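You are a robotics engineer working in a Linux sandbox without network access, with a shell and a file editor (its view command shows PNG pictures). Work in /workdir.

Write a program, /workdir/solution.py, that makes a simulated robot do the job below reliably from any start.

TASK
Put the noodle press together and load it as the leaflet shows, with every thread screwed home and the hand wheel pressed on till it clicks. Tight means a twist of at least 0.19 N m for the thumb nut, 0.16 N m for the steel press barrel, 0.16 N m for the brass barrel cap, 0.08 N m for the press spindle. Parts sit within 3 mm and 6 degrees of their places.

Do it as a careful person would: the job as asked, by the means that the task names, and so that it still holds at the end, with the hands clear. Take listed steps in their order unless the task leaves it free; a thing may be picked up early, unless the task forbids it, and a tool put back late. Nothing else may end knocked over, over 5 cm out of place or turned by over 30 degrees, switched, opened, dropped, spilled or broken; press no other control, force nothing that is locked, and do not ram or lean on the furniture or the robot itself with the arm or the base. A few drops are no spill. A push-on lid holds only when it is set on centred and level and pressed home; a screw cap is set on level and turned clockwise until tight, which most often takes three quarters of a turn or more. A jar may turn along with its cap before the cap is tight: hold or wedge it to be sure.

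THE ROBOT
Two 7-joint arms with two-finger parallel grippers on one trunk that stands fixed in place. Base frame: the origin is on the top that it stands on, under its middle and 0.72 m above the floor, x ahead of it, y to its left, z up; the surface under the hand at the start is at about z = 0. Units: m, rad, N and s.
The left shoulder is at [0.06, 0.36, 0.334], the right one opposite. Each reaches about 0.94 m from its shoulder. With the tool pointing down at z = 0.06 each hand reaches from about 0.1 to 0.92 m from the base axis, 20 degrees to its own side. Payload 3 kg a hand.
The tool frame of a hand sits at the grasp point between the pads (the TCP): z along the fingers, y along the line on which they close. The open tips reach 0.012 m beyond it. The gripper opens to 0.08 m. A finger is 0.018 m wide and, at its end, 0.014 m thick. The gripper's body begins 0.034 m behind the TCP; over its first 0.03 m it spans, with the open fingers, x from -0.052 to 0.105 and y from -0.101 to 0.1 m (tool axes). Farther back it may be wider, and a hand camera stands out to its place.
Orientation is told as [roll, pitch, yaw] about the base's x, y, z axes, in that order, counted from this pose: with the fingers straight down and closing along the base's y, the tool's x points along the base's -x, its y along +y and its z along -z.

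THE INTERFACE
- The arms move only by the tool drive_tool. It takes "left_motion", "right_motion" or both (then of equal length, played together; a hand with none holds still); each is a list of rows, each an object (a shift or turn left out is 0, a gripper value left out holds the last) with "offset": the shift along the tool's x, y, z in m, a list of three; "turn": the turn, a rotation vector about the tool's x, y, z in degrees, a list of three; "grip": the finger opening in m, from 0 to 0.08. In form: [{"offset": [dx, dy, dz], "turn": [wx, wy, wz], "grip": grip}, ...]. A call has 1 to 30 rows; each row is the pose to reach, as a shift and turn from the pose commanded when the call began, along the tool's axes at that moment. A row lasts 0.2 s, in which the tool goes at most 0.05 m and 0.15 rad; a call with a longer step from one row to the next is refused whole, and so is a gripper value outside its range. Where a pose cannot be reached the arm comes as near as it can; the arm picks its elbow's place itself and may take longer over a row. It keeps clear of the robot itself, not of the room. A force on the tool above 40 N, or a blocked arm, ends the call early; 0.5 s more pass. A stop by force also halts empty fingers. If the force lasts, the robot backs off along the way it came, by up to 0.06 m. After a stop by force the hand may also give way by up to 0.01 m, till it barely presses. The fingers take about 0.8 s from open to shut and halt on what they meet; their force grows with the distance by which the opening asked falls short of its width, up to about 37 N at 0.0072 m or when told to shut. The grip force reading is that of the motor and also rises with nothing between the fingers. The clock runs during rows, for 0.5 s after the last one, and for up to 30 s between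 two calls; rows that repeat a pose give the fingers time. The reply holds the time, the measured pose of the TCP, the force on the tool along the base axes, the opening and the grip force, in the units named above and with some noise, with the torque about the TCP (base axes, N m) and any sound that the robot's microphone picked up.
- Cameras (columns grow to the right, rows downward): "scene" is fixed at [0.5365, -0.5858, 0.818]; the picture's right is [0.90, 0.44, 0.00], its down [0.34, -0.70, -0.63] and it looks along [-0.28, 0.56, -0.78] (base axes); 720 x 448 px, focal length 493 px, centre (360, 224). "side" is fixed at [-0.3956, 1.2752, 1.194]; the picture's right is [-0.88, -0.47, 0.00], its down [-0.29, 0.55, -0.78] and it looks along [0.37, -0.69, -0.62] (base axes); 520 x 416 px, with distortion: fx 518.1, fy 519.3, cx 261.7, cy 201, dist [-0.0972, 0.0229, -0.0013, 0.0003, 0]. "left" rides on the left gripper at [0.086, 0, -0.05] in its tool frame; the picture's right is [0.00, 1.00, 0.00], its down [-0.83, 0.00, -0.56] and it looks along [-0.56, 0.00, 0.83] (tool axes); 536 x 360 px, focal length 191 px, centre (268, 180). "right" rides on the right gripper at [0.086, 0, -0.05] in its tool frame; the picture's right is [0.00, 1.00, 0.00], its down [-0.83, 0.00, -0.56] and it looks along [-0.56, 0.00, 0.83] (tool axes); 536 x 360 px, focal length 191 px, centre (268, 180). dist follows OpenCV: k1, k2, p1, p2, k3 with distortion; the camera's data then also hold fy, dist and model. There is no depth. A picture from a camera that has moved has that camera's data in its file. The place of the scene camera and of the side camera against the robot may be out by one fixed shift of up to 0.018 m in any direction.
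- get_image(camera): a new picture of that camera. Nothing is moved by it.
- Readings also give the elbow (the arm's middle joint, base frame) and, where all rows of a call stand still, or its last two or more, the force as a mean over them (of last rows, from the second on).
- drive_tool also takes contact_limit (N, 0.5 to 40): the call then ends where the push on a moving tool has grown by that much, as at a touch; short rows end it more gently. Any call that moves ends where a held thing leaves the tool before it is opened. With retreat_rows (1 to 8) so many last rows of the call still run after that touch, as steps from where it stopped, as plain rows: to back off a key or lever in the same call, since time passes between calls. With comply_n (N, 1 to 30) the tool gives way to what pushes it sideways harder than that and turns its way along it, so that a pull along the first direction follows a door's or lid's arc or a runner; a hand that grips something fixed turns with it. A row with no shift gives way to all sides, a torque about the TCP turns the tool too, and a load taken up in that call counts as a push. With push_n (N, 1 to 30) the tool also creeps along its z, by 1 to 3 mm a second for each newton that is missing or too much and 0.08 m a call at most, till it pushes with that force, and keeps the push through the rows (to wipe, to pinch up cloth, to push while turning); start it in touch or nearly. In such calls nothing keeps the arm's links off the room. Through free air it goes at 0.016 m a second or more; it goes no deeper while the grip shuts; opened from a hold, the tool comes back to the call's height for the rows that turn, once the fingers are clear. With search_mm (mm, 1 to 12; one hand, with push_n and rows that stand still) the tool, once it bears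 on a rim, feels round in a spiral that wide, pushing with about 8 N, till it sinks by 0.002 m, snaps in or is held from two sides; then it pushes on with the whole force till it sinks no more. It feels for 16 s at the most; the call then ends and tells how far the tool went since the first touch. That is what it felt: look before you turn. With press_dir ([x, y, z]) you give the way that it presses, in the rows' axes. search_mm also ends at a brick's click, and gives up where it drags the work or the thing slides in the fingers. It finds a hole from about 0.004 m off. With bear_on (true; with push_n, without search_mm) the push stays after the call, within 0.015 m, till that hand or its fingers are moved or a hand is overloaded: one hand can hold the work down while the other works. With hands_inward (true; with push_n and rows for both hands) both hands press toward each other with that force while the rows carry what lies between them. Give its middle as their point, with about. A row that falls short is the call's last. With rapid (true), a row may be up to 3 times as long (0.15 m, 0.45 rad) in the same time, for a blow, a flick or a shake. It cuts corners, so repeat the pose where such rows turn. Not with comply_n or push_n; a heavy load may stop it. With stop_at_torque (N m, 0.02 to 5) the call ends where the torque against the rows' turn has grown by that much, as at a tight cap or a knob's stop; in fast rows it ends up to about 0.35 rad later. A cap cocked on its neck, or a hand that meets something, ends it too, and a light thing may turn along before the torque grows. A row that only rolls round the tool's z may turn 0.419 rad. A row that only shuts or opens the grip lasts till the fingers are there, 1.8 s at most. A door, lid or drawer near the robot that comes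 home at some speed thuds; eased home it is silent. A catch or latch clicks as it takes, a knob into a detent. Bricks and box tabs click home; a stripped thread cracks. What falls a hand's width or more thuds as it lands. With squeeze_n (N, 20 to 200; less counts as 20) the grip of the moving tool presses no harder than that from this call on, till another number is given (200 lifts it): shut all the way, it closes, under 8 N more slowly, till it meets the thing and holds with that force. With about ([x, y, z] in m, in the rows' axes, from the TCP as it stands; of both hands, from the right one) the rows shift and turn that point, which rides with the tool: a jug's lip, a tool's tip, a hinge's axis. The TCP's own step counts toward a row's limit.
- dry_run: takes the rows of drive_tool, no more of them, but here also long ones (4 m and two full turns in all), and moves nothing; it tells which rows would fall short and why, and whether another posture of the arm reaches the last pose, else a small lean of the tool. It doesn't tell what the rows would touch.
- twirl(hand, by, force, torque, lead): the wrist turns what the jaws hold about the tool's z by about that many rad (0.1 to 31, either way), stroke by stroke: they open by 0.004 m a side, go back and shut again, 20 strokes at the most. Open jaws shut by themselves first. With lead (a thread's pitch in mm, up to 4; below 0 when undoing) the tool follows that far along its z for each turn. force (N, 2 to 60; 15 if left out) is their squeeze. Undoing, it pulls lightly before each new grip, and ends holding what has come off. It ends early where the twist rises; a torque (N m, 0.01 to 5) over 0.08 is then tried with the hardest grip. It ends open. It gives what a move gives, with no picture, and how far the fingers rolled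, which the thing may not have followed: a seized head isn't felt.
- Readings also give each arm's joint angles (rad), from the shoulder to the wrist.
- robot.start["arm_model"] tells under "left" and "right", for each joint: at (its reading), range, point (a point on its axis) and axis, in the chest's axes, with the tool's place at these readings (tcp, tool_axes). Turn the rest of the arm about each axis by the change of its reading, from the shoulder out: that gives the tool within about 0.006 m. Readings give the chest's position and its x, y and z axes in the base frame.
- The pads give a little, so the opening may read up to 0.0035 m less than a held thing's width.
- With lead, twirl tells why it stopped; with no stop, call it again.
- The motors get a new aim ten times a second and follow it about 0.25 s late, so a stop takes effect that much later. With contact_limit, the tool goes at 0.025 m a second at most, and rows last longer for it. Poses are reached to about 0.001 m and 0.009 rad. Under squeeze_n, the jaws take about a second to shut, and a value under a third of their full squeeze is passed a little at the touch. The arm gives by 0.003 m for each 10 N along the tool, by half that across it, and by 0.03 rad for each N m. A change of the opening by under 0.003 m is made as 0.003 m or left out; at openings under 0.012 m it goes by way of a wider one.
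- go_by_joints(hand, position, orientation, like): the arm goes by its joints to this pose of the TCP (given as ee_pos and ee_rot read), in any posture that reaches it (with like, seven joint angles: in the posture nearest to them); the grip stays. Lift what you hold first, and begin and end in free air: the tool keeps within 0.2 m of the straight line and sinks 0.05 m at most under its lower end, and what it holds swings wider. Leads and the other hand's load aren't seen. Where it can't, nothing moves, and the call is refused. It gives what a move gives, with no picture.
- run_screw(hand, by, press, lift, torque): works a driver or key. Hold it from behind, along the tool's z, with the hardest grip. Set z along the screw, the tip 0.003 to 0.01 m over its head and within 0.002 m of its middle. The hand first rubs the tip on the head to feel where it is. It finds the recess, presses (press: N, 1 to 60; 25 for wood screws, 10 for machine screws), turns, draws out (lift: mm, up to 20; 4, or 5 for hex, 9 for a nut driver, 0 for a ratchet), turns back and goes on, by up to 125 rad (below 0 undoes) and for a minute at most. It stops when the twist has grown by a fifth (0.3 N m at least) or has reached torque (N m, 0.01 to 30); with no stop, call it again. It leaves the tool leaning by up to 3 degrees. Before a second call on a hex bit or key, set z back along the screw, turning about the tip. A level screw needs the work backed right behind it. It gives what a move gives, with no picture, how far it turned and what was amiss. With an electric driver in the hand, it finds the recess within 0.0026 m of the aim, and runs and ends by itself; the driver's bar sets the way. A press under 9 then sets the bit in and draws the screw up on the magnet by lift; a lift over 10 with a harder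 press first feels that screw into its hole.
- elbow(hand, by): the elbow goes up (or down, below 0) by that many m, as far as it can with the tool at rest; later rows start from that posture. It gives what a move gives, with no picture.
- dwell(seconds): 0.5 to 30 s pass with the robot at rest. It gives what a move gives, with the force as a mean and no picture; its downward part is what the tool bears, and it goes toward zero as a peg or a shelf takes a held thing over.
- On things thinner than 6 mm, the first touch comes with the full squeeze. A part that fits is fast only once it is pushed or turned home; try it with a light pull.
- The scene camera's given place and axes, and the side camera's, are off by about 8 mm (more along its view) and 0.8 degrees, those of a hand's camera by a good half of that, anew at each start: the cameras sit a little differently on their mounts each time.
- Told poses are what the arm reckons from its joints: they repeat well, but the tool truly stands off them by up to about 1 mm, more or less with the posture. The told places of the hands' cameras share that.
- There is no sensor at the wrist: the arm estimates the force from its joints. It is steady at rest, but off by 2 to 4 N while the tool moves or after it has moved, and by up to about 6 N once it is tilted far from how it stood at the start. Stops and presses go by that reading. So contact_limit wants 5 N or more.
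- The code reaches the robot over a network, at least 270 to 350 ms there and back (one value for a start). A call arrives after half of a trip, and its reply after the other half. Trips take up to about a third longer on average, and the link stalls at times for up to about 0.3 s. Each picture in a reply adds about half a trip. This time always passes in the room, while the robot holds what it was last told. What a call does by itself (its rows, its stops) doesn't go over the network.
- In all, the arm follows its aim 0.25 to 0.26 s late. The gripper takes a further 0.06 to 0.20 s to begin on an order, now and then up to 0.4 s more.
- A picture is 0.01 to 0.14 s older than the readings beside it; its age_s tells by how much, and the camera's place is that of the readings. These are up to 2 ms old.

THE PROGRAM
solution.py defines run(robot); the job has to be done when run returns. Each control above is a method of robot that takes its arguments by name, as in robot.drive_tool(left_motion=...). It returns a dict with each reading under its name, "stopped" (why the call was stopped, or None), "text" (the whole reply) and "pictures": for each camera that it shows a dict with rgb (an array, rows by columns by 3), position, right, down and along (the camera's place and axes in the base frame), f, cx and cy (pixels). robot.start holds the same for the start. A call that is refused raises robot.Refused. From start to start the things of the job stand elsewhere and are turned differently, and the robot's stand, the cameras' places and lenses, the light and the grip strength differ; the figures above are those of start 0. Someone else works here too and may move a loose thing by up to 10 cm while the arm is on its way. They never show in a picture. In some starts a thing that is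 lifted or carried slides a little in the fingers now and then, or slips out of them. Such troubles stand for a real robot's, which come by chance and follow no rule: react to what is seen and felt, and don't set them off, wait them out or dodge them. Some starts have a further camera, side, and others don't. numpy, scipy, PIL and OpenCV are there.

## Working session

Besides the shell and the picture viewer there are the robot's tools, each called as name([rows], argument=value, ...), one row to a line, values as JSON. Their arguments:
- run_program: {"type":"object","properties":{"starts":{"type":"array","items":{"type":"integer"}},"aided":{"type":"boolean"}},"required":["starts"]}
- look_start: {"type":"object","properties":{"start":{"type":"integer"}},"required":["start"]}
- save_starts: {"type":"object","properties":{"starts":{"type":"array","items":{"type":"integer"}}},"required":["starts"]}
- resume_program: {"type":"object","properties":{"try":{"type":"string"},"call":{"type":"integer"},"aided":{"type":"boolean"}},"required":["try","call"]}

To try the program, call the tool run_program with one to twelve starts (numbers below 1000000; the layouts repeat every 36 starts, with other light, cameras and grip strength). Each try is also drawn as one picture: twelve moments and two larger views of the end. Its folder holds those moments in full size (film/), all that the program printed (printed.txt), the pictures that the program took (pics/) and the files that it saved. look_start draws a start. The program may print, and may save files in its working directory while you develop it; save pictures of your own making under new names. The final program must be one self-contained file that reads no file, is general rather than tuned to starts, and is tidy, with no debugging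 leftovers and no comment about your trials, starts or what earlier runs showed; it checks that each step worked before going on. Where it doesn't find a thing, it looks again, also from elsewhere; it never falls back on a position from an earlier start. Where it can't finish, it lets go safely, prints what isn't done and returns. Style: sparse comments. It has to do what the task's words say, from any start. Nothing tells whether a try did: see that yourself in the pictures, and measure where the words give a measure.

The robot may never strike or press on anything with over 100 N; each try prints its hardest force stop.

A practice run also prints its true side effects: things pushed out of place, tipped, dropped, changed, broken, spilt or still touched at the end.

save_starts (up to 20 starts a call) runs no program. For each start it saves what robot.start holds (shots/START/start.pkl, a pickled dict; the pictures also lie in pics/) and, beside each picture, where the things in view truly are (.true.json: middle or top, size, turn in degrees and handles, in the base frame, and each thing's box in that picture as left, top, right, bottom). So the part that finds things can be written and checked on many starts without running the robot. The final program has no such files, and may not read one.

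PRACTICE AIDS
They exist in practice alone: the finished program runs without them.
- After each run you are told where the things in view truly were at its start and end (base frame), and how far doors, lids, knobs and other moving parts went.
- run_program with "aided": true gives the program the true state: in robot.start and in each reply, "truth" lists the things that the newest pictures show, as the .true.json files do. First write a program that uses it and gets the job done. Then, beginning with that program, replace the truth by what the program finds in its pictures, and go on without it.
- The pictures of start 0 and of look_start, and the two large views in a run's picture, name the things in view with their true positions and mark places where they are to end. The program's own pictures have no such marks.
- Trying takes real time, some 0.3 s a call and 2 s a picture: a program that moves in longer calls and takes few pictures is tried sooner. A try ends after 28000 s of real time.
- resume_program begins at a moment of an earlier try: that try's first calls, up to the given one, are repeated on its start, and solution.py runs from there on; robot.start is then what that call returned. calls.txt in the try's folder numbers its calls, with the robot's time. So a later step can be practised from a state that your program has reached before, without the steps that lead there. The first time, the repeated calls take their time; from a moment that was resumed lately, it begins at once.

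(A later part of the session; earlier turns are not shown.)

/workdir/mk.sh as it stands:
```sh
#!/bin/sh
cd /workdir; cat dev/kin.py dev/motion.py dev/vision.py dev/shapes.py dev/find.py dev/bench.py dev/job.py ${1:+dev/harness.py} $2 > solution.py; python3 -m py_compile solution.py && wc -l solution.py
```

run_program(starts=[41,67,54,55,56,57,59,60], aided=true)

```text
start 41: the program ran to its end; ended at 2886 s after 1175 calls; force stops 0; side effects: none; picture: runs/031_start41/film.png
truly, at the start (base frame, m): press leg middle [0.353, -0.182, 0.048], turned -67.0 degrees; press leg middle [0.372, -0.228, 0.048], turned -67.0 degrees; green catch dish middle [0.24, -0.257, 0.011], turned 34.0 degrees; blue press bridge middle [0.425, -0.44, 0.01], turned 80.0 degrees; pierced brass die middle [0.294, -0.555, 0.004], turned -123.0 degrees; red seal ring middle [0.358, -0.749, 0.004], turned -137.0 degrees; rice dough plug middle [0.096, -0.551, 0.017], turned -6.0 degrees; wooden piston middle [0.2, -0.645, 0.011], turned -175.0 degrees; thumb nut middle [0.105, -0.217, 0.008], turned 6.0 degrees; thumb nut middle [0.101, -0.124, 0.008], turned -80.0 degrees; steel press barrel middle [0.494, -0.763, 0.032], turned 127.0 degrees; brass barrel cap middle [0.158, -0.462, 0.013], turned 130.0 degrees; press spindle middle [0.509, -0.152, 0.011], turned -149.0 degrees; black hand wheel middle [0.383, -0.585, 0.009], turned -34.0 degrees; pan support middle [0.357, -0.031, 0.048], turned 0.0 degrees; pan support middle [0.357, 0.013, 0.048], turned 0.0 degrees
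truly, at the end (base frame, m): press leg middle [0.315, -0.332, 0.053], turned -93.0 degrees; press leg middle [0.315, -0.468, 0.053], turned -3.0 degrees; green catch dish middle [0.316, -0.399, 0.021], turned -52.0 degrees; blue press bridge middle [0.316, -0.401, 0.084], turned 90.0 degrees; rice dough plug middle [0.315, -0.401, 0.109], turned -126.0 degrees; thumb nut middle [0.315, -0.468, 0.091], turned 52.0 degrees; thumb nut middle [0.315, -0.332, 0.091], turned -78.0 degrees; steel press barrel middle [0.316, -0.401, 0.118], turned -80.0 degrees; brass barrel cap middle [0.316, -0.401, 0.153], turned -152.0 degrees; press spindle middle [0.316, -0.401, 0.18], turned 1.0 degrees; black hand wheel middle [0.316, -0.401, 0.207], turned 90.0 degrees; leaflet middle [0.605, -0.442, 0.121], turned -90.0 degrees
860 piston: the fingers did not close on it
994 spindle: it is not in the fingers
1175 the press is built and loaded
t 2886 cpu 170 rss 254

start 67: the program ran to its end; ended at 2401 s after 1088 calls; force stops 0; side effects: none; picture: runs/031_start67/film.png
truly, at the start (base frame, m): press leg middle [0.393, -0.055, 0.048], turned -90.0 degrees; press leg middle [0.392, -0.105, 0.048], turned -90.0 degrees; green catch dish middle [0.211, -0.147, 0.011], turned 144.0 degrees; blue press bridge middle [0.413, -0.349, 0.01], turned 59.0 degrees; pierced brass die middle [0.161, -0.253, 0.004], turned 90.0 degrees; red seal ring middle [0.08, -0.499, 0.004], turned -96.0 degrees; rice dough plug middle [0.285, -0.451, 0.017], turned -21.0 degrees; wooden piston middle [0.139, -0.617, 0.011], turned 143.0 degrees; thumb nut middle [0.476, 0.003, 0.008], turned 24.0 degrees; thumb nut middle [0.569, -0.117, 0.008], turned -165.0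 degrees; steel press barrel middle [0.309, -0.69, 0.032], turned 19.0 degrees; brass barrel cap middle [0.366, -0.545, 0.013], turned -145.0 degrees; press spindle middle [0.159, -0.009, 0.011], turned 176.0 degrees; black hand wheel middle [0.282, -0.565, 0.009], turned 98.0 degrees; pan support middle [0.357, 0.069, 0.048], turned 0.0 degrees; leg rack middle [0.392, -0.105, 0.011], turned -90.0 degrees
truly, at the end (base frame, m): press leg middle [0.315, -0.232, 0.053], turned -93.0 degrees; press leg middle [0.315, -0.368, 0.053], turned -92.0 degrees; green catch dish middle [0.315, -0.301, 0.021], turned 86.0 degrees; blue press bridge middle [0.315, -0.3, 0.084], turned 90.0 degrees; pierced brass die middle [0.315, -0.301, 0.088], turned 166.0 degrees; red seal ring middle [0.315, -0.3, 0.096], turned -130.0 degrees; rice dough plug middle [0.315, -0.3, 0.109], turned 84.0 degrees; wooden piston middle [0.315, -0.3, 0.137], turned -82.0 degrees; thumb nut middle [0.315, -0.232, 0.091], turned 4.0 degrees; thumb nut middle [0.315, -0.368, 0.091], turned 173.0 degrees; steel press barrel middle [0.315, -0.3, 0.118], turned 110.0 degrees; brass barrel cap middle [0.315, -0.3, 0.153], turned -55.0 degrees; press spindle middle [0.315, -0.3, 0.18], turned 125.0 degrees; black hand wheel middle [0.315, -0.3, 0.207], turned -97.0 degrees; small dough ball middle [0.22, -0.945, 0.021], turned -70.0 degrees; small dough ball middle [0.14, -0.945, 0.021], turned -170.0 degrees
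501 seal ring: it is not in the fingers
886 barrel cap: it is not in the fingers
1088 the press is built and loaded
t 2401 cpu 89 rss 260

start 54: the program ran to its end; ended at 1906 s after 806 calls; force stops 0; side effects: none; picture: runs/031_start54/film.png
truly, at the start (base frame, m): press leg middle [0.344, 0.256, 0.048], turned -88.0 degrees; press leg middle [0.347, 0.206, 0.048], turned -88.0 degrees; green catch dish middle [0.184, 0.092, 0.011], turned 148.0 degrees; blue press bridge middle [0.426, 0.011, 0.01], turned 89.0 degrees; pierced brass die middle [0.084, -0.18, 0.004], turned 37.0 degrees; red seal ring middle [0.358, -0.151, 0.004], turned 122.0 degrees; rice dough plug middle [0.224, -0.177, 0.017], turned -75.0 degrees; wooden piston middle [0.34, -0.368, 0.011], turned -162.0 degrees; thumb nut middle [0.28, 0.181, 0.008], turned 136.0 degrees; thumb nut middle [0.486, 0.345, 0.008], turned 152.0 degrees; steel press barrel middle [0.444, -0.212, 0.032], turned 33.0 degrees; brass barrel cap middle [0.272, -0.27, 0.013], turned -126.0 degrees; press spindle middle [0.436, 0.224, 0.011], turned -173.0 degrees; black hand wheel middle [0.458, -0.35, 0.009], turned 154.0 degrees; leaflet middle [0.624, -0.007, 0.121], turned -89.0 degrees; pan support middle [0.357, 0.457, 0.048], turned 0.0 degrees
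truly, at the end (base frame, m): press leg middle [0.315, 0.068, 0.053], turned -93.0 degrees; press leg middle [0.315, -0.068, 0.053], turned -93.0 degrees; green catch dish middle [0.316, 0.0, 0.021], turned -166.0 degrees; blue press bridge middle [0.315, 0.0, 0.084], turned 90.0 degrees; pierced brass die middle [0.315, 0.0, 0.088], turned 51.0 degrees; red seal ring middle [0.315, 0.0, 0.096], turned 150.0 degrees; wooden piston middle [0.315, 0.0, 0.137], turned -162.0 degrees; thumb nut middle [0.315, -0.068, 0.091], turned 62.0 degrees; thumb nut middle [0.315, 0.068, 0.091], turned 19.0 degrees; steel press barrel middle [0.314, 0.0, 0.118], turned 4.0 degrees; brass barrel cap middle [0.314, 0.0, 0.153], turned -51.0 degrees; press spindle middle [0.314, 0.0, 0.18], turned -95.0 degrees; black hand wheel middle [0.314, 0.0, 0.207], turned -176.0 degrees; burner frame middle [0.326, 0.67, 0.023], turned -90.0 degrees; small dough ball middle [0.22, -0.725, 0.021], turned -20.0 degrees; pan support middle [0.357, 0.501, 0.048], turned 0.0 degrees
truly, parts that move: second left window handle turns from 0 (shut) to 90 (open) degrees: 0 at the start, 0 to 0 on the way, 0 at the end
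806 the press is built and loaded
t 1906 cpu 64 rss 289

start 55: the program ran to its end; ended at 1588 s after 992 calls; force stops 0; side effects: none; picture: runs/031_start55/film.png
truly, at the start (base frame, m): press leg middle [0.423, 0.242, 0.048], turned -54.0 degrees; press leg middle [0.452, 0.202, 0.048], turned -54.0 degrees; green catch dish middle [0.28, 0.183, 0.011], turned 116.0 degrees; blue press bridge middle [0.444, 0.01, 0.01], turned -88.0 degrees; pierced brass die middle [0.286, -0.313, 0.004], turned -167.0 degrees; red seal ring middle [0.263, -0.141, 0.004], turned -58.0 degrees; rice dough plug middle [0.448, -0.163, 0.017], turned -150.0 degrees; wooden piston middle [0.211, -0.251, 0.011], turned 110.0 degrees; thumb nut middle [0.17, -0.067, 0.008], turned -111.0 degrees; thumb nut middle [0.256, 0.299, 0.008], turned -118.0 degrees; steel press barrel middle [0.084, -0.128, 0.032], turned -137.0 degrees; brass barrel cap middle [0.175, -0.183, 0.013], turned -96.0 degrees; press spindle middle [0.09, 0.202, 0.011], turned 38.0 degrees; black hand wheel middle [0.195, 0.068, 0.009], turned -97.0 degrees; pan support middle [0.357, 0.457, 0.048], turned 0.0 degrees; pan support middle [0.357, 0.413, 0.048], turned 0.0 degrees
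truly, at the end (base frame, m): press leg middle [0.315, 0.068, 0.053], turned -93.0 degrees; press leg middle [0.315, -0.068, 0.053], turned -92.0 degrees; green catch dish middle [0.315, 0.0, 0.021], turned 100.0 degrees; blue press bridge middle [0.315, -0.001, 0.084], turned -89.0 degrees; pierced brass die middle [0.316, -0.001, 0.088], turned -91.0 degrees; red seal ring middle [0.315, 0.0, 0.096], turned -58.0 degrees; rice dough plug middle [0.315, 0.0, 0.109], turned -179.0 degrees; wooden piston middle [0.133, -0.248, 0.011], turned 108.0 degrees; thumb nut middle [0.315, -0.068, 0.091], turned -91.0 degrees; thumb nut middle [0.315, 0.068, 0.091], turned 152.0 degrees; steel press barrel middle [0.315, -0.001, 0.118], turned -104.0 degrees; brass barrel cap middle [0.175, -0.183, 0.013], turned -96.0 degrees; press spindle middle [0.09, 0.202, 0.011], turned 38.0 degrees; black hand wheel middle [0.195, 0.068, 0.009], turned -97.0 degrees; burner frame middle [0.326, 0.67, 0.023], turned -90.0 degrees; small dough ball middle [0.22, -0.725, 0.021], turned -20.0 degrees
560 piston: it was not where it had been
654 piston: the right arm found no way
660 piston: the left arm found no way
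732 piston: the right arm found no way
738 piston: the left arm found no way
814 piston: the right arm found no way
820 piston: the left arm found no way
910 piston: the right arm found no way
916 piston: the left arm found no way
992 piston: the right arm found no way
992 not done: piston, barrel cap, spindle, hand wheel
t 1366 cpu 174 rss 278

start 56: the program ran to its end; ended at 2375 s after 957 calls; force stops 1, the hardest at 60 N; side effects: none; picture: runs/031_start56/film.png
truly, at the start (base frame, m): press leg middle [0.415, 0.387, 0.048], turned -98.0 degrees; press leg middle [0.408, 0.338, 0.048], turned -98.0 degrees; green catch dish middle [0.304, 0.352, 0.011], turned -171.0 degrees; blue press bridge middle [0.419, 0.112, 0.01], turned -89.0 degrees; pierced brass die middle [0.107, -0.178, 0.004], turned -34.0 degrees; red seal ring middle [0.119, 0.076, 0.004], turned -174.0 degrees; rice dough plug middle [0.45, -0.027, 0.017], turned -167.0 degrees; wooden piston middle [0.17, -0.052, 0.011], turned 27.0 degrees; thumb nut middle [0.297, 0.24, 0.008], turned -119.0 degrees; thumb nut middle [0.5, 0.402, 0.008], turned -161.0 degrees; steel press barrel middle [0.317, -0.092, 0.032], turned -76.0 degrees; brass barrel cap middle [0.353, -0.301, 0.013], turned 73.0 degrees; press spindle middle [0.071, 0.216, 0.011], turned 121.0 degrees; black hand wheel middle [0.157, 0.181, 0.009], turned -15.0 degrees; leaflet middle [0.604, 0.112, 0.121], turned -90.0 degrees; pan support middle [0.357, 0.469, 0.048], turned 0.0 degrees
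truly, at the end (base frame, m): press leg middle [0.315, 0.168, 0.053], turned 177.0 degrees; press leg middle [0.315, 0.032, 0.053], turned 178.0 degrees; green catch dish middle [0.316, 0.1, 0.021], turned -172.0 degrees; blue press bridge middle [0.315, 0.1, 0.084], turned -89.0 degrees; pierced brass die middle [0.315, 0.099, 0.088], turned -108.0 degrees; red seal ring middle [0.315, 0.099, 0.096], turned 170.0 degrees; rice dough plug middle [0.315, 0.099, 0.109], turned -121.0 degrees; wooden piston middle [0.315, 0.099, 0.137], turned 88.0 degrees; thumb nut middle [0.315, 0.032, 0.091], turned -116.0 degrees; thumb nut middle [0.315, 0.168, 0.091], turned 164.0 degrees; steel press barrel middle [0.315, 0.1, 0.118], turned -45.0 degrees; brass barrel cap middle [0.315, 0.1, 0.153], turned 42.0 degrees; press spindle middle [0.071, 0.216, 0.011], turned 121.0 degrees; black hand wheel middle [0.157, 0.181, 0.009], turned -15.0 degrees; pan support middle [0.357, 0.601, 0.048], turned 0.0 degrees; pan support middle [0.357, 0.557, 0.048], turned 0.0 degrees
441 die: the fingers met something on their way down
485 die: the left hand did not get where it was sent
545 seal ring: the left hand did not get where it was sent
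590 barrel: it was not where it had been
752 piston: the fingers did not close on it
833 spindle: the left hand did not get where it was sent
849 spindle: the left arm found no way
957 not done: spindle, hand wheel
t 2063 cpu 617 rss 263

start 57: the program ran to its end; ended at 2049 s after 858 calls; force stops 0; side effects: none; picture: runs/031_start57/film.png
truly, at the start (base frame, m): press leg middle [0.415, 0.25, 0.048], turned -90.0 degrees; press leg middle [0.415, 0.2, 0.048], turned -90.0 degrees; green catch dish middle [0.302, 0.159, 0.011], turned 171.0 degrees; blue press bridge middle [0.426, 0.02, 0.01], turned -109.0 degrees; pierced brass die middle [0.124, -0.031, 0.004], turned -164.0 degrees; red seal ring middle [0.2, -0.04, 0.004], turned -160.0 degrees; rice dough plug middle [0.367, -0.283, 0.017], turned 52.0 degrees; wooden piston middle [0.197, 0.088, 0.011], turned -55.0 degrees; thumb nut middle [0.31, 0.244, 0.008], turned -32.0 degrees; thumb nut middle [0.135, 0.05, 0.008], turned 157.0 degrees; steel press barrel middle [0.314, -0.364, 0.032], turned 7.0 degrees; brass barrel cap middle [0.267, -0.242, 0.013], turned 81.0 degrees; press spindle middle [0.51, 0.307, 0.011], turned 151.0 degrees; black hand wheel middle [0.446, -0.296, 0.009], turned -79.0 degrees; leaflet middle [0.627, 0.023, 0.121], turned -90.0 degrees; pan support middle [0.357, 0.369, 0.048], turned 0.0 degrees
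truly, at the end (base frame, m): press leg middle [0.315, 0.068, 0.053], turned -93.0 degrees; press leg middle [0.315, -0.068, 0.053], turned -93.0 degrees; green catch dish middle [0.315, -0.001, 0.021], turned 156.0 degrees; blue press bridge middle [0.315, -0.001, 0.084], turned -90.0 degrees; pierced brass die middle [0.315, 0.0, 0.088], turned -134.0 degrees; red seal ring middle [0.315, 0.0, 0.096], turned -126.0 degrees; rice dough plug middle [0.315, -0.001, 0.109], turned 22.0 degrees; wooden piston middle [0.315, 0.0, 0.137], turned -85.0 degrees; thumb nut middle [0.315, 0.068, 0.091], turned -56.0 degrees; thumb nut middle [0.315, -0.068, 0.091], turned -145.0 degrees; steel press barrel middle [0.315, -0.001, 0.118], turned 83.0 degrees; brass barrel cap middle [0.315, -0.001, 0.153], turned 109.0 degrees; press spindle middle [0.315, -0.001, 0.18], turned -140.0 degrees; black hand wheel middle [0.315, -0.001, 0.207], turned -124.0 degrees; burner frame middle [0.326, 0.67, 0.023], turned -90.0 degrees; small dough ball middle [0.22, -0.725, 0.021], turned -20.0 degrees
265 thumb nut: it is not in the fingers
858 the press is built and loaded
t 2049 cpu 121 rss 284

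start 59: the program ran to its end; ended at 2102 s after 832 calls; force stops 0; side effects: none; picture: runs/031_start59/film.png
truly, at the start (base frame, m): press leg middle [0.401, 0.316, 0.048], turned -89.0 degrees; press leg middle [0.402, 0.266, 0.048], turned -89.0 degrees; green catch dish middle [0.279, 0.218, 0.011], turned 177.0 degrees; blue press bridge middle [0.43, -0.004, 0.01], turned 79.0 degrees; pierced brass die middle [0.191, 0.122, 0.004], turned 43.0 degrees; red seal ring middle [0.192, -0.012, 0.004], turned -92.0 degrees; rice dough plug middle [0.12, 0.051, 0.017], turned 69.0 degrees; wooden piston middle [0.344, -0.151, 0.011], turned -127.0 degrees; thumb nut middle [0.506, 0.353, 0.008], turned 19.0 degrees; thumb nut middle [0.189, 0.238, 0.008], turned -126.0 degrees; steel press barrel middle [0.452, -0.247, 0.032], turned 67.0 degrees; brass barrel cap middle [0.13, -0.11, 0.013], turned -68.0 degrees; press spindle middle [0.454, 0.201, 0.011], turned -39.0 degrees; black hand wheel middle [0.336, -0.226, 0.009], turned -103.0 degrees; leaflet middle [0.624, -0.02, 0.121], turned -90.0 degrees; pan support middle [0.357, 0.463, 0.048], turned 0.0 degrees
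truly, at the end (base frame, m): press leg middle [0.315, 0.118, 0.053], turned -93.0 degrees; press leg middle [0.315, -0.018, 0.053], turned -93.0 degrees; green catch dish middle [0.315, 0.05, 0.021], turned 146.0 degrees; blue press bridge middle [0.315, 0.05, 0.084], turned 91.0 degrees; pierced brass die middle [0.315, 0.05, 0.088], turned 28.0 degrees; red seal ring middle [0.314, 0.05, 0.096], turned -90.0 degrees; wooden piston middle [0.315, 0.049, 0.137], turned -141.0 degrees; thumb nut middle [0.315, 0.118, 0.091], turned -11.0 degrees; thumb nut middle [0.315, -0.018, 0.091], turned 146.0 degrees; steel press barrel middle [0.315, 0.05, 0.118], turned 128.0 degrees; brass barrel cap middle [0.315, 0.05, 0.153], turned -10.0 degrees; press spindle middle [0.315, 0.05, 0.18], turned 153.0 degrees; black hand wheel middle [0.315, 0.05, 0.207], turned -72.0 degrees; pan support middle [0.357, 0.551, 0.048], turned 0.0 degrees; burner frame middle [0.326, 0.72, 0.023], turned -90.0 degrees; pan support middle [0.357, 0.507, 0.048], turned 0.0 degrees
832 the press is built and loaded
t 2102 cpu 95 rss 288

start 60: the program ran to its end; ended at 2224 s after 889 calls; force stops 0; side effects: none; picture: runs/031_start60/film.png
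truly, at the start (base frame, m): press leg middle [0.382, 0.323, 0.048], turned -93.0 degrees; press leg middle [0.379, 0.273, 0.048], turned -93.0 degrees; green catch dish middle [0.111, 0.049, 0.011], turned 94.0 degrees; blue press bridge middle [0.385, 0.054, 0.01], turned -88.0 degrees; pierced brass die middle [0.09, 0.231, 0.004], turned 124.0 degrees; red seal ring middle [0.162, -0.067, 0.004], turned 174.0 degrees; rice dough plug middle [0.32, -0.146, 0.017], turned 12.0 degrees; wooden piston middle [0.173, 0.149, 0.011], turned 100.0 degrees; thumb nut middle [0.246, 0.194, 0.008], turned 168.0 degrees; thumb nut middle [0.186, 0.205, 0.008], turned 136.0 degrees; steel press barrel middle [0.183, -0.149, 0.032], turned 12.0 degrees; brass barrel cap middle [0.24, -0.267, 0.013], turned 61.0 degrees; press spindle middle [0.297, 0.302, 0.011], turned -135.0 degrees; black hand wheel middle [0.407, -0.236, 0.009], turned -175.0 degrees; leaflet middle [0.557, 0.052, 0.121], turned -91.0 degrees; pan support middle [0.307, 0.463, 0.048], turned 0.0 degrees
truly, at the end (base frame, m): press leg middle [0.265, 0.118, 0.053], turned -93.0 degrees; press leg middle [0.265, -0.018, 0.053], turned -93.0 degrees; green catch dish middle [0.265, 0.05, 0.021], turned 109.0 degrees; blue press bridge middle [0.265, 0.049, 0.084], turned -90.0 degrees; pierced brass die middle [0.264, 0.05, 0.088], turned -161.0 degrees; red seal ring middle [0.264, 0.049, 0.096], turned -157.0 degrees; rice dough plug middle [0.265, 0.05, 0.109], turned -3.0 degrees; wooden piston middle [0.264, 0.05, 0.137], turned 102.0 degrees; thumb nut middle [0.265, -0.018, 0.091], turned 168.0 degrees; thumb nut middle [0.265, 0.118, 0.091], turned -44.0 degrees; steel press barrel middle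 [0.265, 0.049, 0.118], turned 27.0 degrees; brass barrel cap middle [0.265, 0.049, 0.153], turned 44.0 degrees; press spindle middle [0.265, 0.049, 0.18], turned -75.0 degrees; black hand wheel middle [0.265, 0.049, 0.207], turned 171.0 degrees; pan support middle [0.307, 0.551, 0.048], turned 0.0 degrees; leaflet middle [0.539, 0.72, 0.121], turned -90.0 degrees
889 the press is built and loaded
t 2224 cpu 95 rss 269
```

```bash
cd /workdir; cat tmp/lk.sh tmp/lq.sh; tmp/lk.sh 031_start55 530 745 | cut -c1-230
```

```text
#!/bin/sh
# key events: RUN FROM TO
awk -v a=$2 -v b=$3 '$1+0>=a && $1+0<=b' runs/$1/log.txt | grep "STRESS\|DROPPED\|RESULT\|!!!\|hunted\|took with\|SHOVE\|refit\|replan" | sed 's/TRUE c/T/; s/foot [0-9-]* //; s/views.*//; s/took with \(.\)[a-z]* goal/took \1 ->/; s/  */ /g' | awk '{$2=""; print}' | sed '/took/s/ T\[.* hold/ hold/' | cut -c1-${4:-125}
#!/bin/sh
# log with joints: RUN FROM TO width
grep -v "^ *miss\|  sight\|  grip" runs/$1/log.txt | awk -v a=$2 -v b=$3 '$1+0>=a && $1+0<=b' | sed 's/F \[[^]]*\]//; s/would fall short: row [0-9, ]*//; s/stopped in row [0-9]* ([a-z]* hand): the force on the tool changed.*/CONTACT/; s/ q  */ q/; s/views .*//; s/; the commanded.*//; s/out of reach, approached as far as the arm can//' | cut -c1-${4:-190} | awk '{ if ($3=="dry") {d++; if (d>2) next} else d=0; print}'
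532  took l -> dough p[314.9 -2. 131.2] yaw 30.7 tilt 0.0 hold [ 0.2 -0. 33.7]
540  refit 1.20 barrel p[314.8 -2. 85.7] yaw 30.7 tilt 0.2 T[315. -1. 118.] yaw -104.0 tilt 0
550  refit 1.36 barrel p[315.1 -2.1 85.3] yaw 30.7 tilt 0.2 T[315. -1. 118.] yaw -104.0 tilt 0
550  refit 1.15 dough p[314.4 -2. 90.8] yaw -29.3 tilt 0.1 T[315. 0. 109.] yaw -179.0 tilt 0
560  refit 0.01 piston p[ 210.3 -257.5 -0. ] yaw 0.0 tilt 0.0 T[ 133. -248. 11.] yaw 108.0 tilt 0
560  refit 0.00 piston p[ 209.3 -266.6 -0.1] yaw 0.0 tilt 0.0 T[ 133. -248. 11.] yaw 108.0 tilt 0
560  !!! piston: it was not where it had been
580  hunted piston p[ 132.5 -247.7 0. ] yaw 0.0 tilt 0.0 T[ 133. -248. 11.] yaw 108.0 tilt 0
654  !!! piston: the right arm found no way
660  !!! piston: the left arm found no way
732  !!! piston: the right arm found no way
738  !!! piston: the left arm found no way
```

```bash
cd /workdir; tmp/lq.sh 031_start56 425 490 230; echo ......; tmp/lq.sh 031_start56 525 548 230; echo ......; tmp/lq.sh 031_start56 815 860 230
```

```text
 426 1175.2    roll l [314.1 167.9 153.9] [  -0.    0. -152.]  open 79.6 0N q
 428 1178.9 refit 0.96 bridge p[313.9 100.3  74.5] yaw 90.6 tilt 0.2 TRUE c[315. 100.  84.] foot 74 yaw -89.0 tilt 0 
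 428 1178.9 refit 1.14 nut p[313.9 169.   83.7] yaw -29.5 tilt 0.6 TRUE c[315. 168.  91.] foot 84 yaw 164.0 tilt 0 
 428 1178.9 === BUILD ('die', 0) cpu 44
 428 1178.9 TAKE die p[ 106.2 -178.9    0. ] yaw 0.0 tilt 0.0 TRUE c[ 107. -178.    4.] foot 0 yaw -34.0 tilt 0 {}
 430 1178.9    travel l [ 106.8 -178.8   67.9] [  0. -23. -90.]  open 79.6 0N q[ 1.4  0.5 -0.   2.4 -0.4 -0.2  0.2]  
 431 1186.1    roll l [ 107.3 -178.8   67.8] [ 23.   1. 178.]  open 79.6 0N q
 433 1188.2    roll l [ 107.1 -178.7   67.4] [ -0. -23. -90.]  open 79.6 0N q
 435 1191.8 refit 1.07 die p[ 106.1 -177.5    0.1] yaw 0.0 tilt 0.0 TRUE c[ 107. -178.    4.] foot 0 yaw -34.0 tilt 0 
 437 1193.7    take l [ 107.1 -178.3   42. ] [ -0. -23. -90.]  open 54.7 0N q
 438 1194.9    take l [ 107.  -178.5   38.4] [ -0. -23. -90.]  open 54.7 0N q{'contact_limit': 9} stopped in row 3 (left hand): the arm was blocked (arm near the robot's body)
 439 1196.2    take l [ 106.8 -178.4   33.7] [ -0. -23. -90.]  open 54.7 0N q{'contact_limit': 9} stopped in row 3 (left hand): the arm was blocked (arm near the robot's body)
 440 1197.5    take l [ 106.8 -178.4   33.7] [ -0. -23. -90.]  open 54.7 0N q{'contact_limit': 9} stopped in row 2 (left hand): the arm was blocked (arm near the robot's body)
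 441 1198.5    take l [ 107.1 -178.2   73.8] [ -0. -23. -90.]  open 54.7 0N q
 441 1199.7 !!! die: the fingers met something on their way down
 441 1199.7 HUNT die p[ 106.1 -177.5    0.1] yaw 0.0 tilt 0.0 TRUE c[ 107. -178.    4.] foot 0 yaw -34.0 tilt 0
 443 1199.7    travel l [  19.  -129.7  240.4] [  0.   0. -29.]  open 79.6 0N q[ 0.   0.5  1.7  2.3 -0.6  1.   1.6]  
 447 1206.6    travel l [ 194.8 -130.7  269.4] [   0.   -0. -151.]  open 79.6 0N q[-0.2  1.   1.7  2.2 -1.   1.4 -0.6]  
 451 1213.7    travel l [106.7 -78.2 270.6] [  0.   0. -90.]  open 79.6 0N q[-0.3  0.9  1.9  2.4 -0.9  1.2  0.5]  
 453 1219.1 seek [('die p[ 105.9 -177.4    0. ] yaw 0.0 tilt 0.0 TRUE c[ 107. -1', '1.07')]
 455 1219.1    travel l [481.  503.4 289.8] [  0.   1. -18.]  open 79.6 0N q[-1.9  1.2  1.9  2.4 -1.1  1.6  0.2]  
 456 1225.6    travel l [355.8 694.7 292.5] [-0. -0.  3.]  open 79.6 0N q[-2.4  1.4  1.9  2.4 -1.2  1.7  0. ]  
 457 1227.8    untwist l [355.8 694.8 293.6] [-0.  0.  3.]  open 79.6 0N q{'position': [np.float64(0.35638115860498093), np.float64(0.6945134967811172), np.float64(0.29354372557956526)], 'orientation': [np.float64(0.00074877571753
 459 1233.6    travel l [440.9  -0.1 157.9] [-12.  18.  -3.]  open 79.6 0N q[0.5 0.3 0.2 2.2 0.4 0.8 0.4]  
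 460 1239.0    travel l [ 153.4 -177.3   91.7] [ 0. 29.  0.]  open 79.6 0N q[0.9 0.5 0.4 2.1 0.5 0.8 0.9]  
 461 1241.8    roll l [ 153.9 -176.6   91.6] [-29.  -1. -92.]  open 79.6 0N q
 463 1243.9    roll l [ 153.9 -176.8   91.7] [ 1. 29.  0.]  open 79.6 0N q
 464 1246.4    roll l [ 153.8 -176.8   91.4] [20. 21. 44.]  open 79.6 0N q
 466 1248.0    roll l [ 153.7 -176.2   91.5] [ 0. 29. -0.]  open 79.6 0N q
 468 1251.3 seek [('die p[ 106.  -177.6    0. ] yaw 0.0 tilt 0.0 TRUE c[ 107. -1', '1.12')]
 468 1251.3 hunted die p[ 106.  -177.6    0. ] yaw 0.0 tilt 0.0 TRUE c[ 107. -178.    4.] foot 0 yaw -34.0 tilt 0
 468 1251.3 TAKE die p[ 106.  -177.6    0. ] yaw 0.0 tilt 0.0 TRUE c[ 107. -178.    4.] foot 0 yaw -34.0 tilt 0 {}
 470 1251.3    travel l [ 106.6 -178.    67.4] [ 0. 17. 30.]  open 79.6 0N q[1.2 0.4 0.3 2.3 0.5 0.4 1.5]  
 472 1258.6 refit 1.08 die p[ 106.  -177.6   -0. ] yaw 0.0 tilt 0.0 TRUE c[ 107. -178.    4.] foot 0 yaw -34.0 tilt 0 
 474 1260.3    take l [ 106.8 -178.8   43.1] [-0. 17. 30.]  open 54.7 0N q
 475 1261.5    take l [ 106.6 -178.1   16.7] [-0. 17. 30.]  open 54.7 0N q{'contact_limit': 9} 
 477 1265.6    take l [ 106.6 -177.6   61.8] [-0. 17. 30.]  open 42.5 39N q
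 478 1267.2 feel 1.06 moved [ 0. -0. -0.] [ 0. -0.  0.] die p[ 106.7 -176.9   44.4] yaw -0.1 tilt 0.1 TRUE c[ 106. -178.   49.] foot 45 yaw -34.0 tilt 0 view 99
 478 1267.2 took with left goal die p[ 220.  -138.3    0. ] yaw 0.0 tilt 0.0 TRUE c[ 106. -178.   49.] hold [-4.4  0.  16. ]
 478 1267.2 DELIVER left
 480 1267.2    travel l [ 173.6 -150.6   52.9] [  2.  -6. -94.]  open 42.5 39N q[ 1.1  0.5  0.2  2.3 -0.4  0.3  0. ]  
 481 1273.2    travel l [ 219.6 -138.4   82. ] [  0.  18. 150.]  open 42.5 39N q[ 0.9  0.4  0.3  2.3 -1.1  0.3 -1.5]  
 482 1278.0    travel l [ 220.7 -138.9   56.1] [ -0.  17. 150.]  open 42.5 39N q[ 0.9  0.5  0.3  2.3 -1.2  0.3 -1.4]  
 484 1280.6 feel 1.01 moved [ 0. -0. -0.] [-0. -0.  0.] die p[ 219.2 -137.7   39. ] yaw 119.8 tilt 0.1 TRUE c[ 221. -139.   44.] foot 40 yaw 86.0 tilt 0 view 100
 485 1280.6    deliver l [ 220.1 -139.    34.6] [ -1.  17. 150.]  open 42.5 39N qstopped in row 4 (left hand): the force on the tool passed its limit at 60 N (the readings are from after the stop)
 485 1282.7 !!! die: the left hand did not get where it was sent
 485 1282.7 DELIVER left
 487 1282.7    travel l [ 220.  -139.4   59.2] [ -1.  17. 150.]  open 42.5 39N q[ 0.9  0.5  0.3  2.3 -1.1  0.3 -1.4]  
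 488 1286.2    travel l [ 310.9 -188.    55.4] [  2.  14. -84.]  open 42.5 39N q[ 1.   0.7  0.2  1.8 -0.3  0.9 -0.1]  
 489 1291.4    travel l [ 301.4 -198.9   56.2] [  0.  18. -60.]  open 42.5 39N q[ 1.   0.7  0.2  1.7 -0.1  1.   0.2]  
......
 525 1345.0 feel 0.91 moved [ 0. -0. -0.] [-0. -0.  0.] die p[314.1 101.3 124.3] yaw -74.6 tilt 0.0 TRUE c[315. 100. 129.] foot 124 yaw -108.0 tilt 0 view 108
 525 1345.0 refit 0.79 bridge p[313.8 100.5  74.5] yaw 90.8 tilt 0.2 TRUE c[315. 100.  84.] foot 74 yaw -89.0 tilt 0 
 526 1345.0    insert l [314.1  99.5 110.8] [ -0.   0. 136.]  open 42.5 39N q
 527 1347.3    insert l [314.9  99.2 106. ] [  0.  -0. 136.]  open 42.5 39N q{'contact_limit': 6} CONTACT
 529 1350.2    inspect l [314.   99.3 136.4] [ -1.   0. 136.]  open 53.3 0N q
 530 1351.7    inspect l [314.7  99.3 161.3] [ -1.   0. 136.]  open 79.9 0N q
 531 1352.9    roll l [314.4  99.1 160.6] [   0.    0. -132.]  open 79.9 0N q
 533 1354.9    roll l [314.3 100.  160.6] [ -0.   0. 136.]  open 79.9 0N q
 535 1358.5 refit 1.02 bridge p[313.8 100.6  74.4] yaw 90.6 tilt 0.2 TRUE c[315. 100.  84.] foot 74 yaw -89.0 tilt 0 
 535 1358.5 refit 1.20 die p[313.8 100.3  84.7] yaw -74.2 tilt 1.1 TRUE c[315.  99.  88.] foot 84 yaw -108.0 tilt 0 
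 535 1358.5 === BUILD ('ring', 0) cpu 54
 535 1358.5 TAKE ring p[116.1  76.6   0. ] yaw 0.0 tilt 0.0 TRUE c[119.  76.   4.] foot 0 yaw -174.0 tilt 0 {}
 537 1358.5    travel l [127.6  57.8  90. ] [   0.    0. -150.]  open 79.9 0N q[ 0.1 -0.4  1.6  2.9  1.   0.4 -2. ]  
 538 1363.4    travel l [126.5  58.4  65.1] [  -0.    0. -150.]  open 79.9 0N q[-0.4 -0.2  2.   2.9  0.9  0.2 -1.9]  
 539 1365.1    roll l [126.1  58.3  65.1] [ -0.  -0. 170.]  open 79.9 0N q
 541 1366.7    roll l [126.   58.8  65. ] [  -0.   -0. -150.]  open 79.9 0N q
 543 1370.0 refit 1.23 ring p[116.9  77.2  -0.2] yaw 0.0 tilt 0.0 TRUE c[119.  76.   4.] foot 0 yaw -174.0 tilt 0 
 545 1372.0    take l [127.2  59.6  47.1] [  -0.   -0. -150.]  open 15.8 0N qleft hand : row 1 (row 1: the arm would meet the robot's body; short by 0.008 m and 0.0 rad)
 545 1373.9 drive fell short: nearest row 0 of 1 [-0.3  0.2  7.2] 4 mrad t: 1373.9 left_ee_pos: [0.1272, 0.0596, 0.0471] left_ee_rot: [-0.002, -0.002, -2.618] left_wrist_force: [-0.7, 3.6, -0.3] left_torque: [-0.32, -0.05, 0.07] l
 545 1373.9 !!! seal ring: the left hand did not get where it was sent
 545 1373.9 TAKE ring p[116.9  77.2  -0.2] yaw 0.0 tilt 0.0 TRUE c[119.  76.   4.] foot 0 yaw -174.0 tilt 0 {}
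 547 1373.9    travel l [126.7  59.6 126.8] [   0.    0. -150.]  open 15.8 0N q[-1.   0.4  2.1  3.  -0.7  0.5 -0.8]  
 548 1377.3    travel l [451.2 532.9 258.4] [ -0.  -0. -27.]  open 15.8 0N q[-2.3  0.7  2.   2.5 -0.7  1.1 -0.3]  
......
 815 1955.4    fasten l [315.  100.1 156.3] [  -0.    0. -133.]  open 67.7 0N q{'by': 6.0, 'force': 15, 'torque': 0.26, 'lead': 1.5} fingers rolled: 0.017 stopped: the twist at the wrist rose to the torque asked for
 816 1968.1    inspect l [314.9  99.9 186.1] [  -0.    0. -133.]  open 67.7 0N q
 817 1969.5    inspect l [315.2  99.6 211.4] [  -0.    0. -133.]  open 79.6 0N q
 818 1970.7    roll l [315.   99.5 211.2] [ -0.   0. 135.]  open 79.6 0N q
 820 1972.7    roll l [315.3  99.6 211. ] [  -0.    0. -133.]  open 79.6 0N q
 822 1976.4 refit 0.96 barrel p[313.9 100.4  86.3] yaw 30.7 tilt 0.1 TRUE c[315. 100. 118.] foot 86 yaw -45.0 tilt 0 
 822 1976.4 refit 0.99 cap p[314.1 100.6 140.5] yaw -29.3 tilt 0.5 TRUE c[315. 100. 153.] foot 140 yaw 42.0 tilt 0 
 822 1976.4 === BUILD ('spindle', 0) cpu 73
 822 1976.4 TAKE spindle p[ 41.1 217.3   5.6] yaw -2.8 tilt 80.0 TRUE c[ 71. 216.  11.] foot -10 yaw 121.0 tilt 80 {}
 824 1976.4    travel l [314.9 100.1 236.7] [   0.    0. -133.]  open 79.6 0N q[ 0.7 -0.4  0.1  2.8  0.1  0.8 -1.6]  
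 825 2008.4    travel l [ 70.7 215.  179.8] [  0.  40. -93.]  open 79.6 0N q[ 1.  -0.6  0.7  3.   0.3  1.4 -0.4]  
 826 2011.5    travel l [ 70.9 215.3  69.6] [  0.  40. -93.]  open 79.6 0N q[ 0.4 -0.1  1.1  3.   0.   0.8 -0.1]  
 827 2013.5    roll l [ 71.1 215.1  69.4] [ -32.   25. -148.]  open 79.6 0N qleft hand : row 3 (row 3: the arm would meet the robot's body; short by 0.0 m and 0.122 rad)
 829 2014.9    roll l [ 71.  215.3  69.6] [ 30.  28. -41.]  open 79.6 0N q
 831 2019.6 refit 1.27 spindle p[ 40.3 218.3   5.5] yaw -2.8 tilt 80.9 TRUE c[ 71. 216.  11.] foot -10 yaw 121.0 tilt 80 
 833 2021.5    take l [ 70.4 215.5  51.2] [  0.  40. -93.]  open 69.8 0N qleft hand : row 1 (row 1: the arm would meet the robot's body; short by 0.008 m and 0.0 rad)
 833 2022.5 drive fell short: nearest row 0 of 1 [ 0.1 -0.6  7.2] 2 mrad t: 2022.5 left_ee_pos: [0.0704, 0.2155, 0.0512] left_ee_rot: [0.0, 0.702, -1.618] left_wrist_force: [0.0, -1.6, 0.9] left_torque: [-0.17, 0.12, 0.02] left_op
 833 2022.5 !!! spindle: the left hand did not get where it was sent
 833 2022.5 TAKE spindle p[ 40.3 218.3   5.5] yaw -2.8 tilt 80.9 TRUE c[ 71. 216.  11.] foot -10 yaw 121.0 tilt 80 {}
 834 2022.5   dry left hand (row 3: the arm would meet the robot's body; short by 0.033 m and 0.0 rad; no clear posture reaches the last pose from here; it does with the tool turned by [0.017, 0.192, 0.175] rad about the base axes
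 835 2022.5   dry left hand (row 30: the arm would meet the robot's body; short by 0.034 m and 0.0 rad; no clear posture reaches the last pose from here; it does with the tool turned by [0.017, 0.192, 0.175] rad about the base axe
 841 2022.5    travel l [ 69.5 216.2 160.6] [  0.  40. -93.]  open 69.8 0N q[ 0.8 -0.7  0.9  3.   0.4  1.4 -0.4]  
 842 2056.7    travel l [375.  664.3 289.9] [-1.  1. -0.]  open 69.8 0N q[-0.6 -0.3 -0.2  2.5 -0.1  1.  -0.7]  
 843 2061.7    travel l [356.2 694.2 293.7] [-0.  0.  2.]  open 69.8 0N q[-0.6 -0.3 -0.2  2.5 -0.1  0.9 -0.8]  
 844 2062.9   dry left hand (row 27: the arm would meet the robot's body; short by 0.036 m and 0.0 rad; no clear posture reaches the last pose from here; it does with the tool turned by [0.017, 0.192, 0.175] rad about the base axe
 845 2062.9   dry left hand (row 30: the arm would meet the robot's body; short by 0.041 m and 0.0 rad; no clear posture reaches the last pose from here; it does with the tool turned by [0.017, 0.192, 0.175] rad about the base axe
 849 2062.9 !!! spindle: the left arm found no way
 849 2062.9 TAKE spindle p[ 40.3 218.3   5.5] yaw -2.8 tilt 80.9 TRUE c[ 71. 216.  11.] foot -10 yaw 121.0 tilt 80 {}
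 850 2062.9   dry left hand (row 27: the arm would meet the robot's body; short by 0.036 m and 0.0 rad; no clear posture reaches the last pose from here; it does with the tool turned by [0.017, 0.192, 0.175] rad about the base axe
 851 2062.9   dry left hand (row 30: the arm would meet the robot's body; short by 0.041 m and 0.0 rad; no clear posture reaches the last pose from here; it does with the tool turned by [0.017, 0.192, 0.175] rad about the base axe
```

```bash
cd /workdir; ./mk.sh; tmp/lq.sh 031_start55 578 745 260 | cut -c1-250 | head -n 70; echo ....; tmp/lq.sh 031_start56 850 960 200 | grep -v dry | head -n 50
```

```text
1804 solution.py
 578 1332.6    roll r [ 160.4 -204.3  100.5] [ 0. 29. 60.]  open 80.1 0N q
 580 1336.3 seek [('piston p[ 132.5 -247.7    0. ] yaw 0.0 tilt 0.0 TRUE c[ 133.', '1.20')]
 580 1336.3 hunted piston p[ 132.5 -247.7    0. ] yaw 0.0 tilt 0.0 TRUE c[ 133. -248.   11.] foot 0 yaw 108.0 tilt 0
 580 1336.3 TAKE piston p[ 132.5 -247.7    0. ] yaw 0.0 tilt 0.0 TRUE c[ 133. -248.   11.] foot 0 yaw 108.0 tilt 0 {}
 581 1336.3   dry right hand (row 14: the arm would meet the robot's body; short by 0.023 m and 0.0 rad; no clear posture reaches the last pose from here; it does with the tool turned by [-0.227, 0.035, 0.122] rad about the base axes)
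 582 1336.3   dry right hand (row 30: the arm would meet the robot's body; short by 0.024 m and 0.0 rad; no clear posture reaches the last pose from here; it does with the tool turned by [-0.227, 0.035, 0.122] rad about the base axes)
 615 1336.3    travel r [ 358.1 -694.6  294.4] [-0.  1. -2.]  open 80.1 0N q[-1.1 -0.3  0.3  2.5  0.1  0.9 -0.9]  
 616 1363.8    untwist r [ 355.2 -696.   293.6] [ 0.  0. -2.]  open 80.1 0N q{'position': [np.float64(0.35585630351976777), np.float64(-0.6957188460037464), np.float64(0.29337920527571737)], 'orientation': [np.float64(-0.00020394742469654822), np.flo
 617 1366.2   dry right hand (row 27: the arm would meet the robot's body; short by 0.025 m and 0.0 rad; no clear posture reaches the last pose from here; it does with the tool turned by [-0.227, 0.035, 0.122] rad about the base axes)
 618 1366.2   dry right hand (row 30: the arm would meet the robot's body; short by 0.025 m and 0.0 rad; no clear posture reaches the last pose from here; it does with the tool turned by [-0.227, 0.035, 0.122] rad about the base axes)
 654 1366.2 !!! piston: the right arm found no way
 654 1366.2 TAKE piston p[ 132.5 -247.7    0. ] yaw 0.0 tilt 0.0 TRUE c[ 133. -248.   11.] foot 0 yaw 108.0 tilt 0 {}
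 655 1366.2   dry left hand (row 29: the arm would meet the robot's body; short by 0.015 m and 0.017 rad; no clear posture reaches the last pose from here; it does with the tool turned by [-0.262, 0.0, 0.052] rad about the base axes)
 656 1366.2   dry left hand (row 29: the arm would meet the robot's body; short by 0.021 m and 0.017 rad; no clear posture reaches the last pose from here; it does with the tool turned by [-0.262, 0.0, 0.052] rad about the base axes)
 660 1366.2 !!! piston: the left arm found no way
 660 1366.2 TAKE piston p[ 132.5 -247.7    0. ] yaw 0.0 tilt 0.0 TRUE c[ 133. -248.   11.] foot 0 yaw 108.0 tilt 0 {}
 661 1366.2   dry right hand (row 27: the arm would meet the robot's body; short by 0.025 m and 0.0 rad; no clear posture reaches the last pose from here; it does with the tool turned by [-0.227, 0.035, 0.122] rad about the base axes)
 662 1366.2   dry right hand (row 30: the arm would meet the robot's body; short by 0.025 m and 0.0 rad; no clear posture reaches the last pose from here; it does with the tool turned by [-0.227, 0.035, 0.122] rad about the base axes)
 732 1366.2 !!! piston: the right arm found no way
 732 1366.2 TAKE piston p[ 132.5 -247.7    0. ] yaw 0.0 tilt 0.0 TRUE c[ 133. -248.   11.] foot 0 yaw 108.0 tilt 0 {}
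 733 1366.2   dry left hand (row 29: the arm would meet the robot's body; short by 0.015 m and 0.017 rad; no clear posture reaches the last pose from here; it does with the tool turned by [-0.262, 0.0, 0.052] rad about the base axes)
 734 1366.2   dry left hand (row 29: the arm would meet the robot's body; short by 0.021 m and 0.017 rad; no clear posture reaches the last pose from here; it does with the tool turned by [-0.262, 0.0, 0.052] rad about the base axes)
 738 1366.2 !!! piston: the left arm found no way
 738 1366.2 TAKE piston p[ 132.5 -247.7    0. ] yaw 0.0 tilt 0.0 TRUE c[ 133. -248.   11.] foot 0 yaw 108.0 tilt 0 {}
 739 1366.2   dry right hand (row 27: the arm would meet the robot's body; short by 0.025 m and 0.0 rad; no clear posture reaches the last pose from here; it does with the tool turned by [-0.227, 0.035, 0.122] rad about the base axes)
 740 1366.2   dry right hand (row 30: the arm would meet the robot's body; short by 0.025 m and 0.0 rad; no clear posture reaches the last pose from here; it does with the tool turned by [-0.227, 0.035, 0.122] rad about the base axes)
....
 861 2062.9 !!! spindle: the left arm found no way
 861 2062.9 TAKE spindle p[ 40.3 218.3   5.5] yaw -2.8 tilt 80.9 TRUE c[ 71. 216.  11.] foot -10 yaw 121.0 tilt 80 {}
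 873 2062.9 !!! spindle: the left arm found no way
 873 2062.9 TAKE spindle p[ 40.3 218.3   5.5] yaw -2.8 tilt 80.9 TRUE c[ 71. 216.  11.] foot -10 yaw 121.0 tilt 80 {}
 885 2062.9 !!! spindle: the left arm found no way
 885 2062.9 TAKE spindle p[ 40.3 218.3   5.5] yaw -2.8 tilt 80.9 TRUE c[ 71. 216.  11.] foot -10 yaw 121.0 tilt 80 {}
 897 2062.9 !!! spindle: the left arm found no way
 897 2062.9 TAKE spindle p[ 40.3 218.3   5.5] yaw -2.8 tilt 80.9 TRUE c[ 71. 216.  11.] foot -10 yaw 121.0 tilt 80 {}
 909 2062.9 !!! spindle: the left arm found no way
 909 2062.9 TAKE spindle p[ 40.3 218.3   5.5] yaw -2.8 tilt 80.9 TRUE c[ 71. 216.  11.] foot -10 yaw 121.0 tilt 80 {}
 921 2062.9 !!! spindle: the left arm found no way
 921 2062.9 TAKE spindle p[ 40.3 218.3   5.5] yaw -2.8 tilt 80.9 TRUE c[ 71. 216.  11.] foot -10 yaw 121.0 tilt 80 {}
 933 2062.9 !!! spindle: the left arm found no way
 933 2062.9 TAKE spindle p[ 40.3 218.3   5.5] yaw -2.8 tilt 80.9 TRUE c[ 71. 216.  11.] foot -10 yaw 121.0 tilt 80 {}
 945 2062.9 !!! spindle: the left arm found no way
 945 2062.9 TAKE spindle p[ 40.3 218.3   5.5] yaw -2.8 tilt 80.9 TRUE c[ 71. 216.  11.] foot -10 yaw 121.0 tilt 80 {}
 957 2062.9 !!! spindle: the left arm found no way
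 957 2062.9 !!! not done: spindle, hand wheel
```

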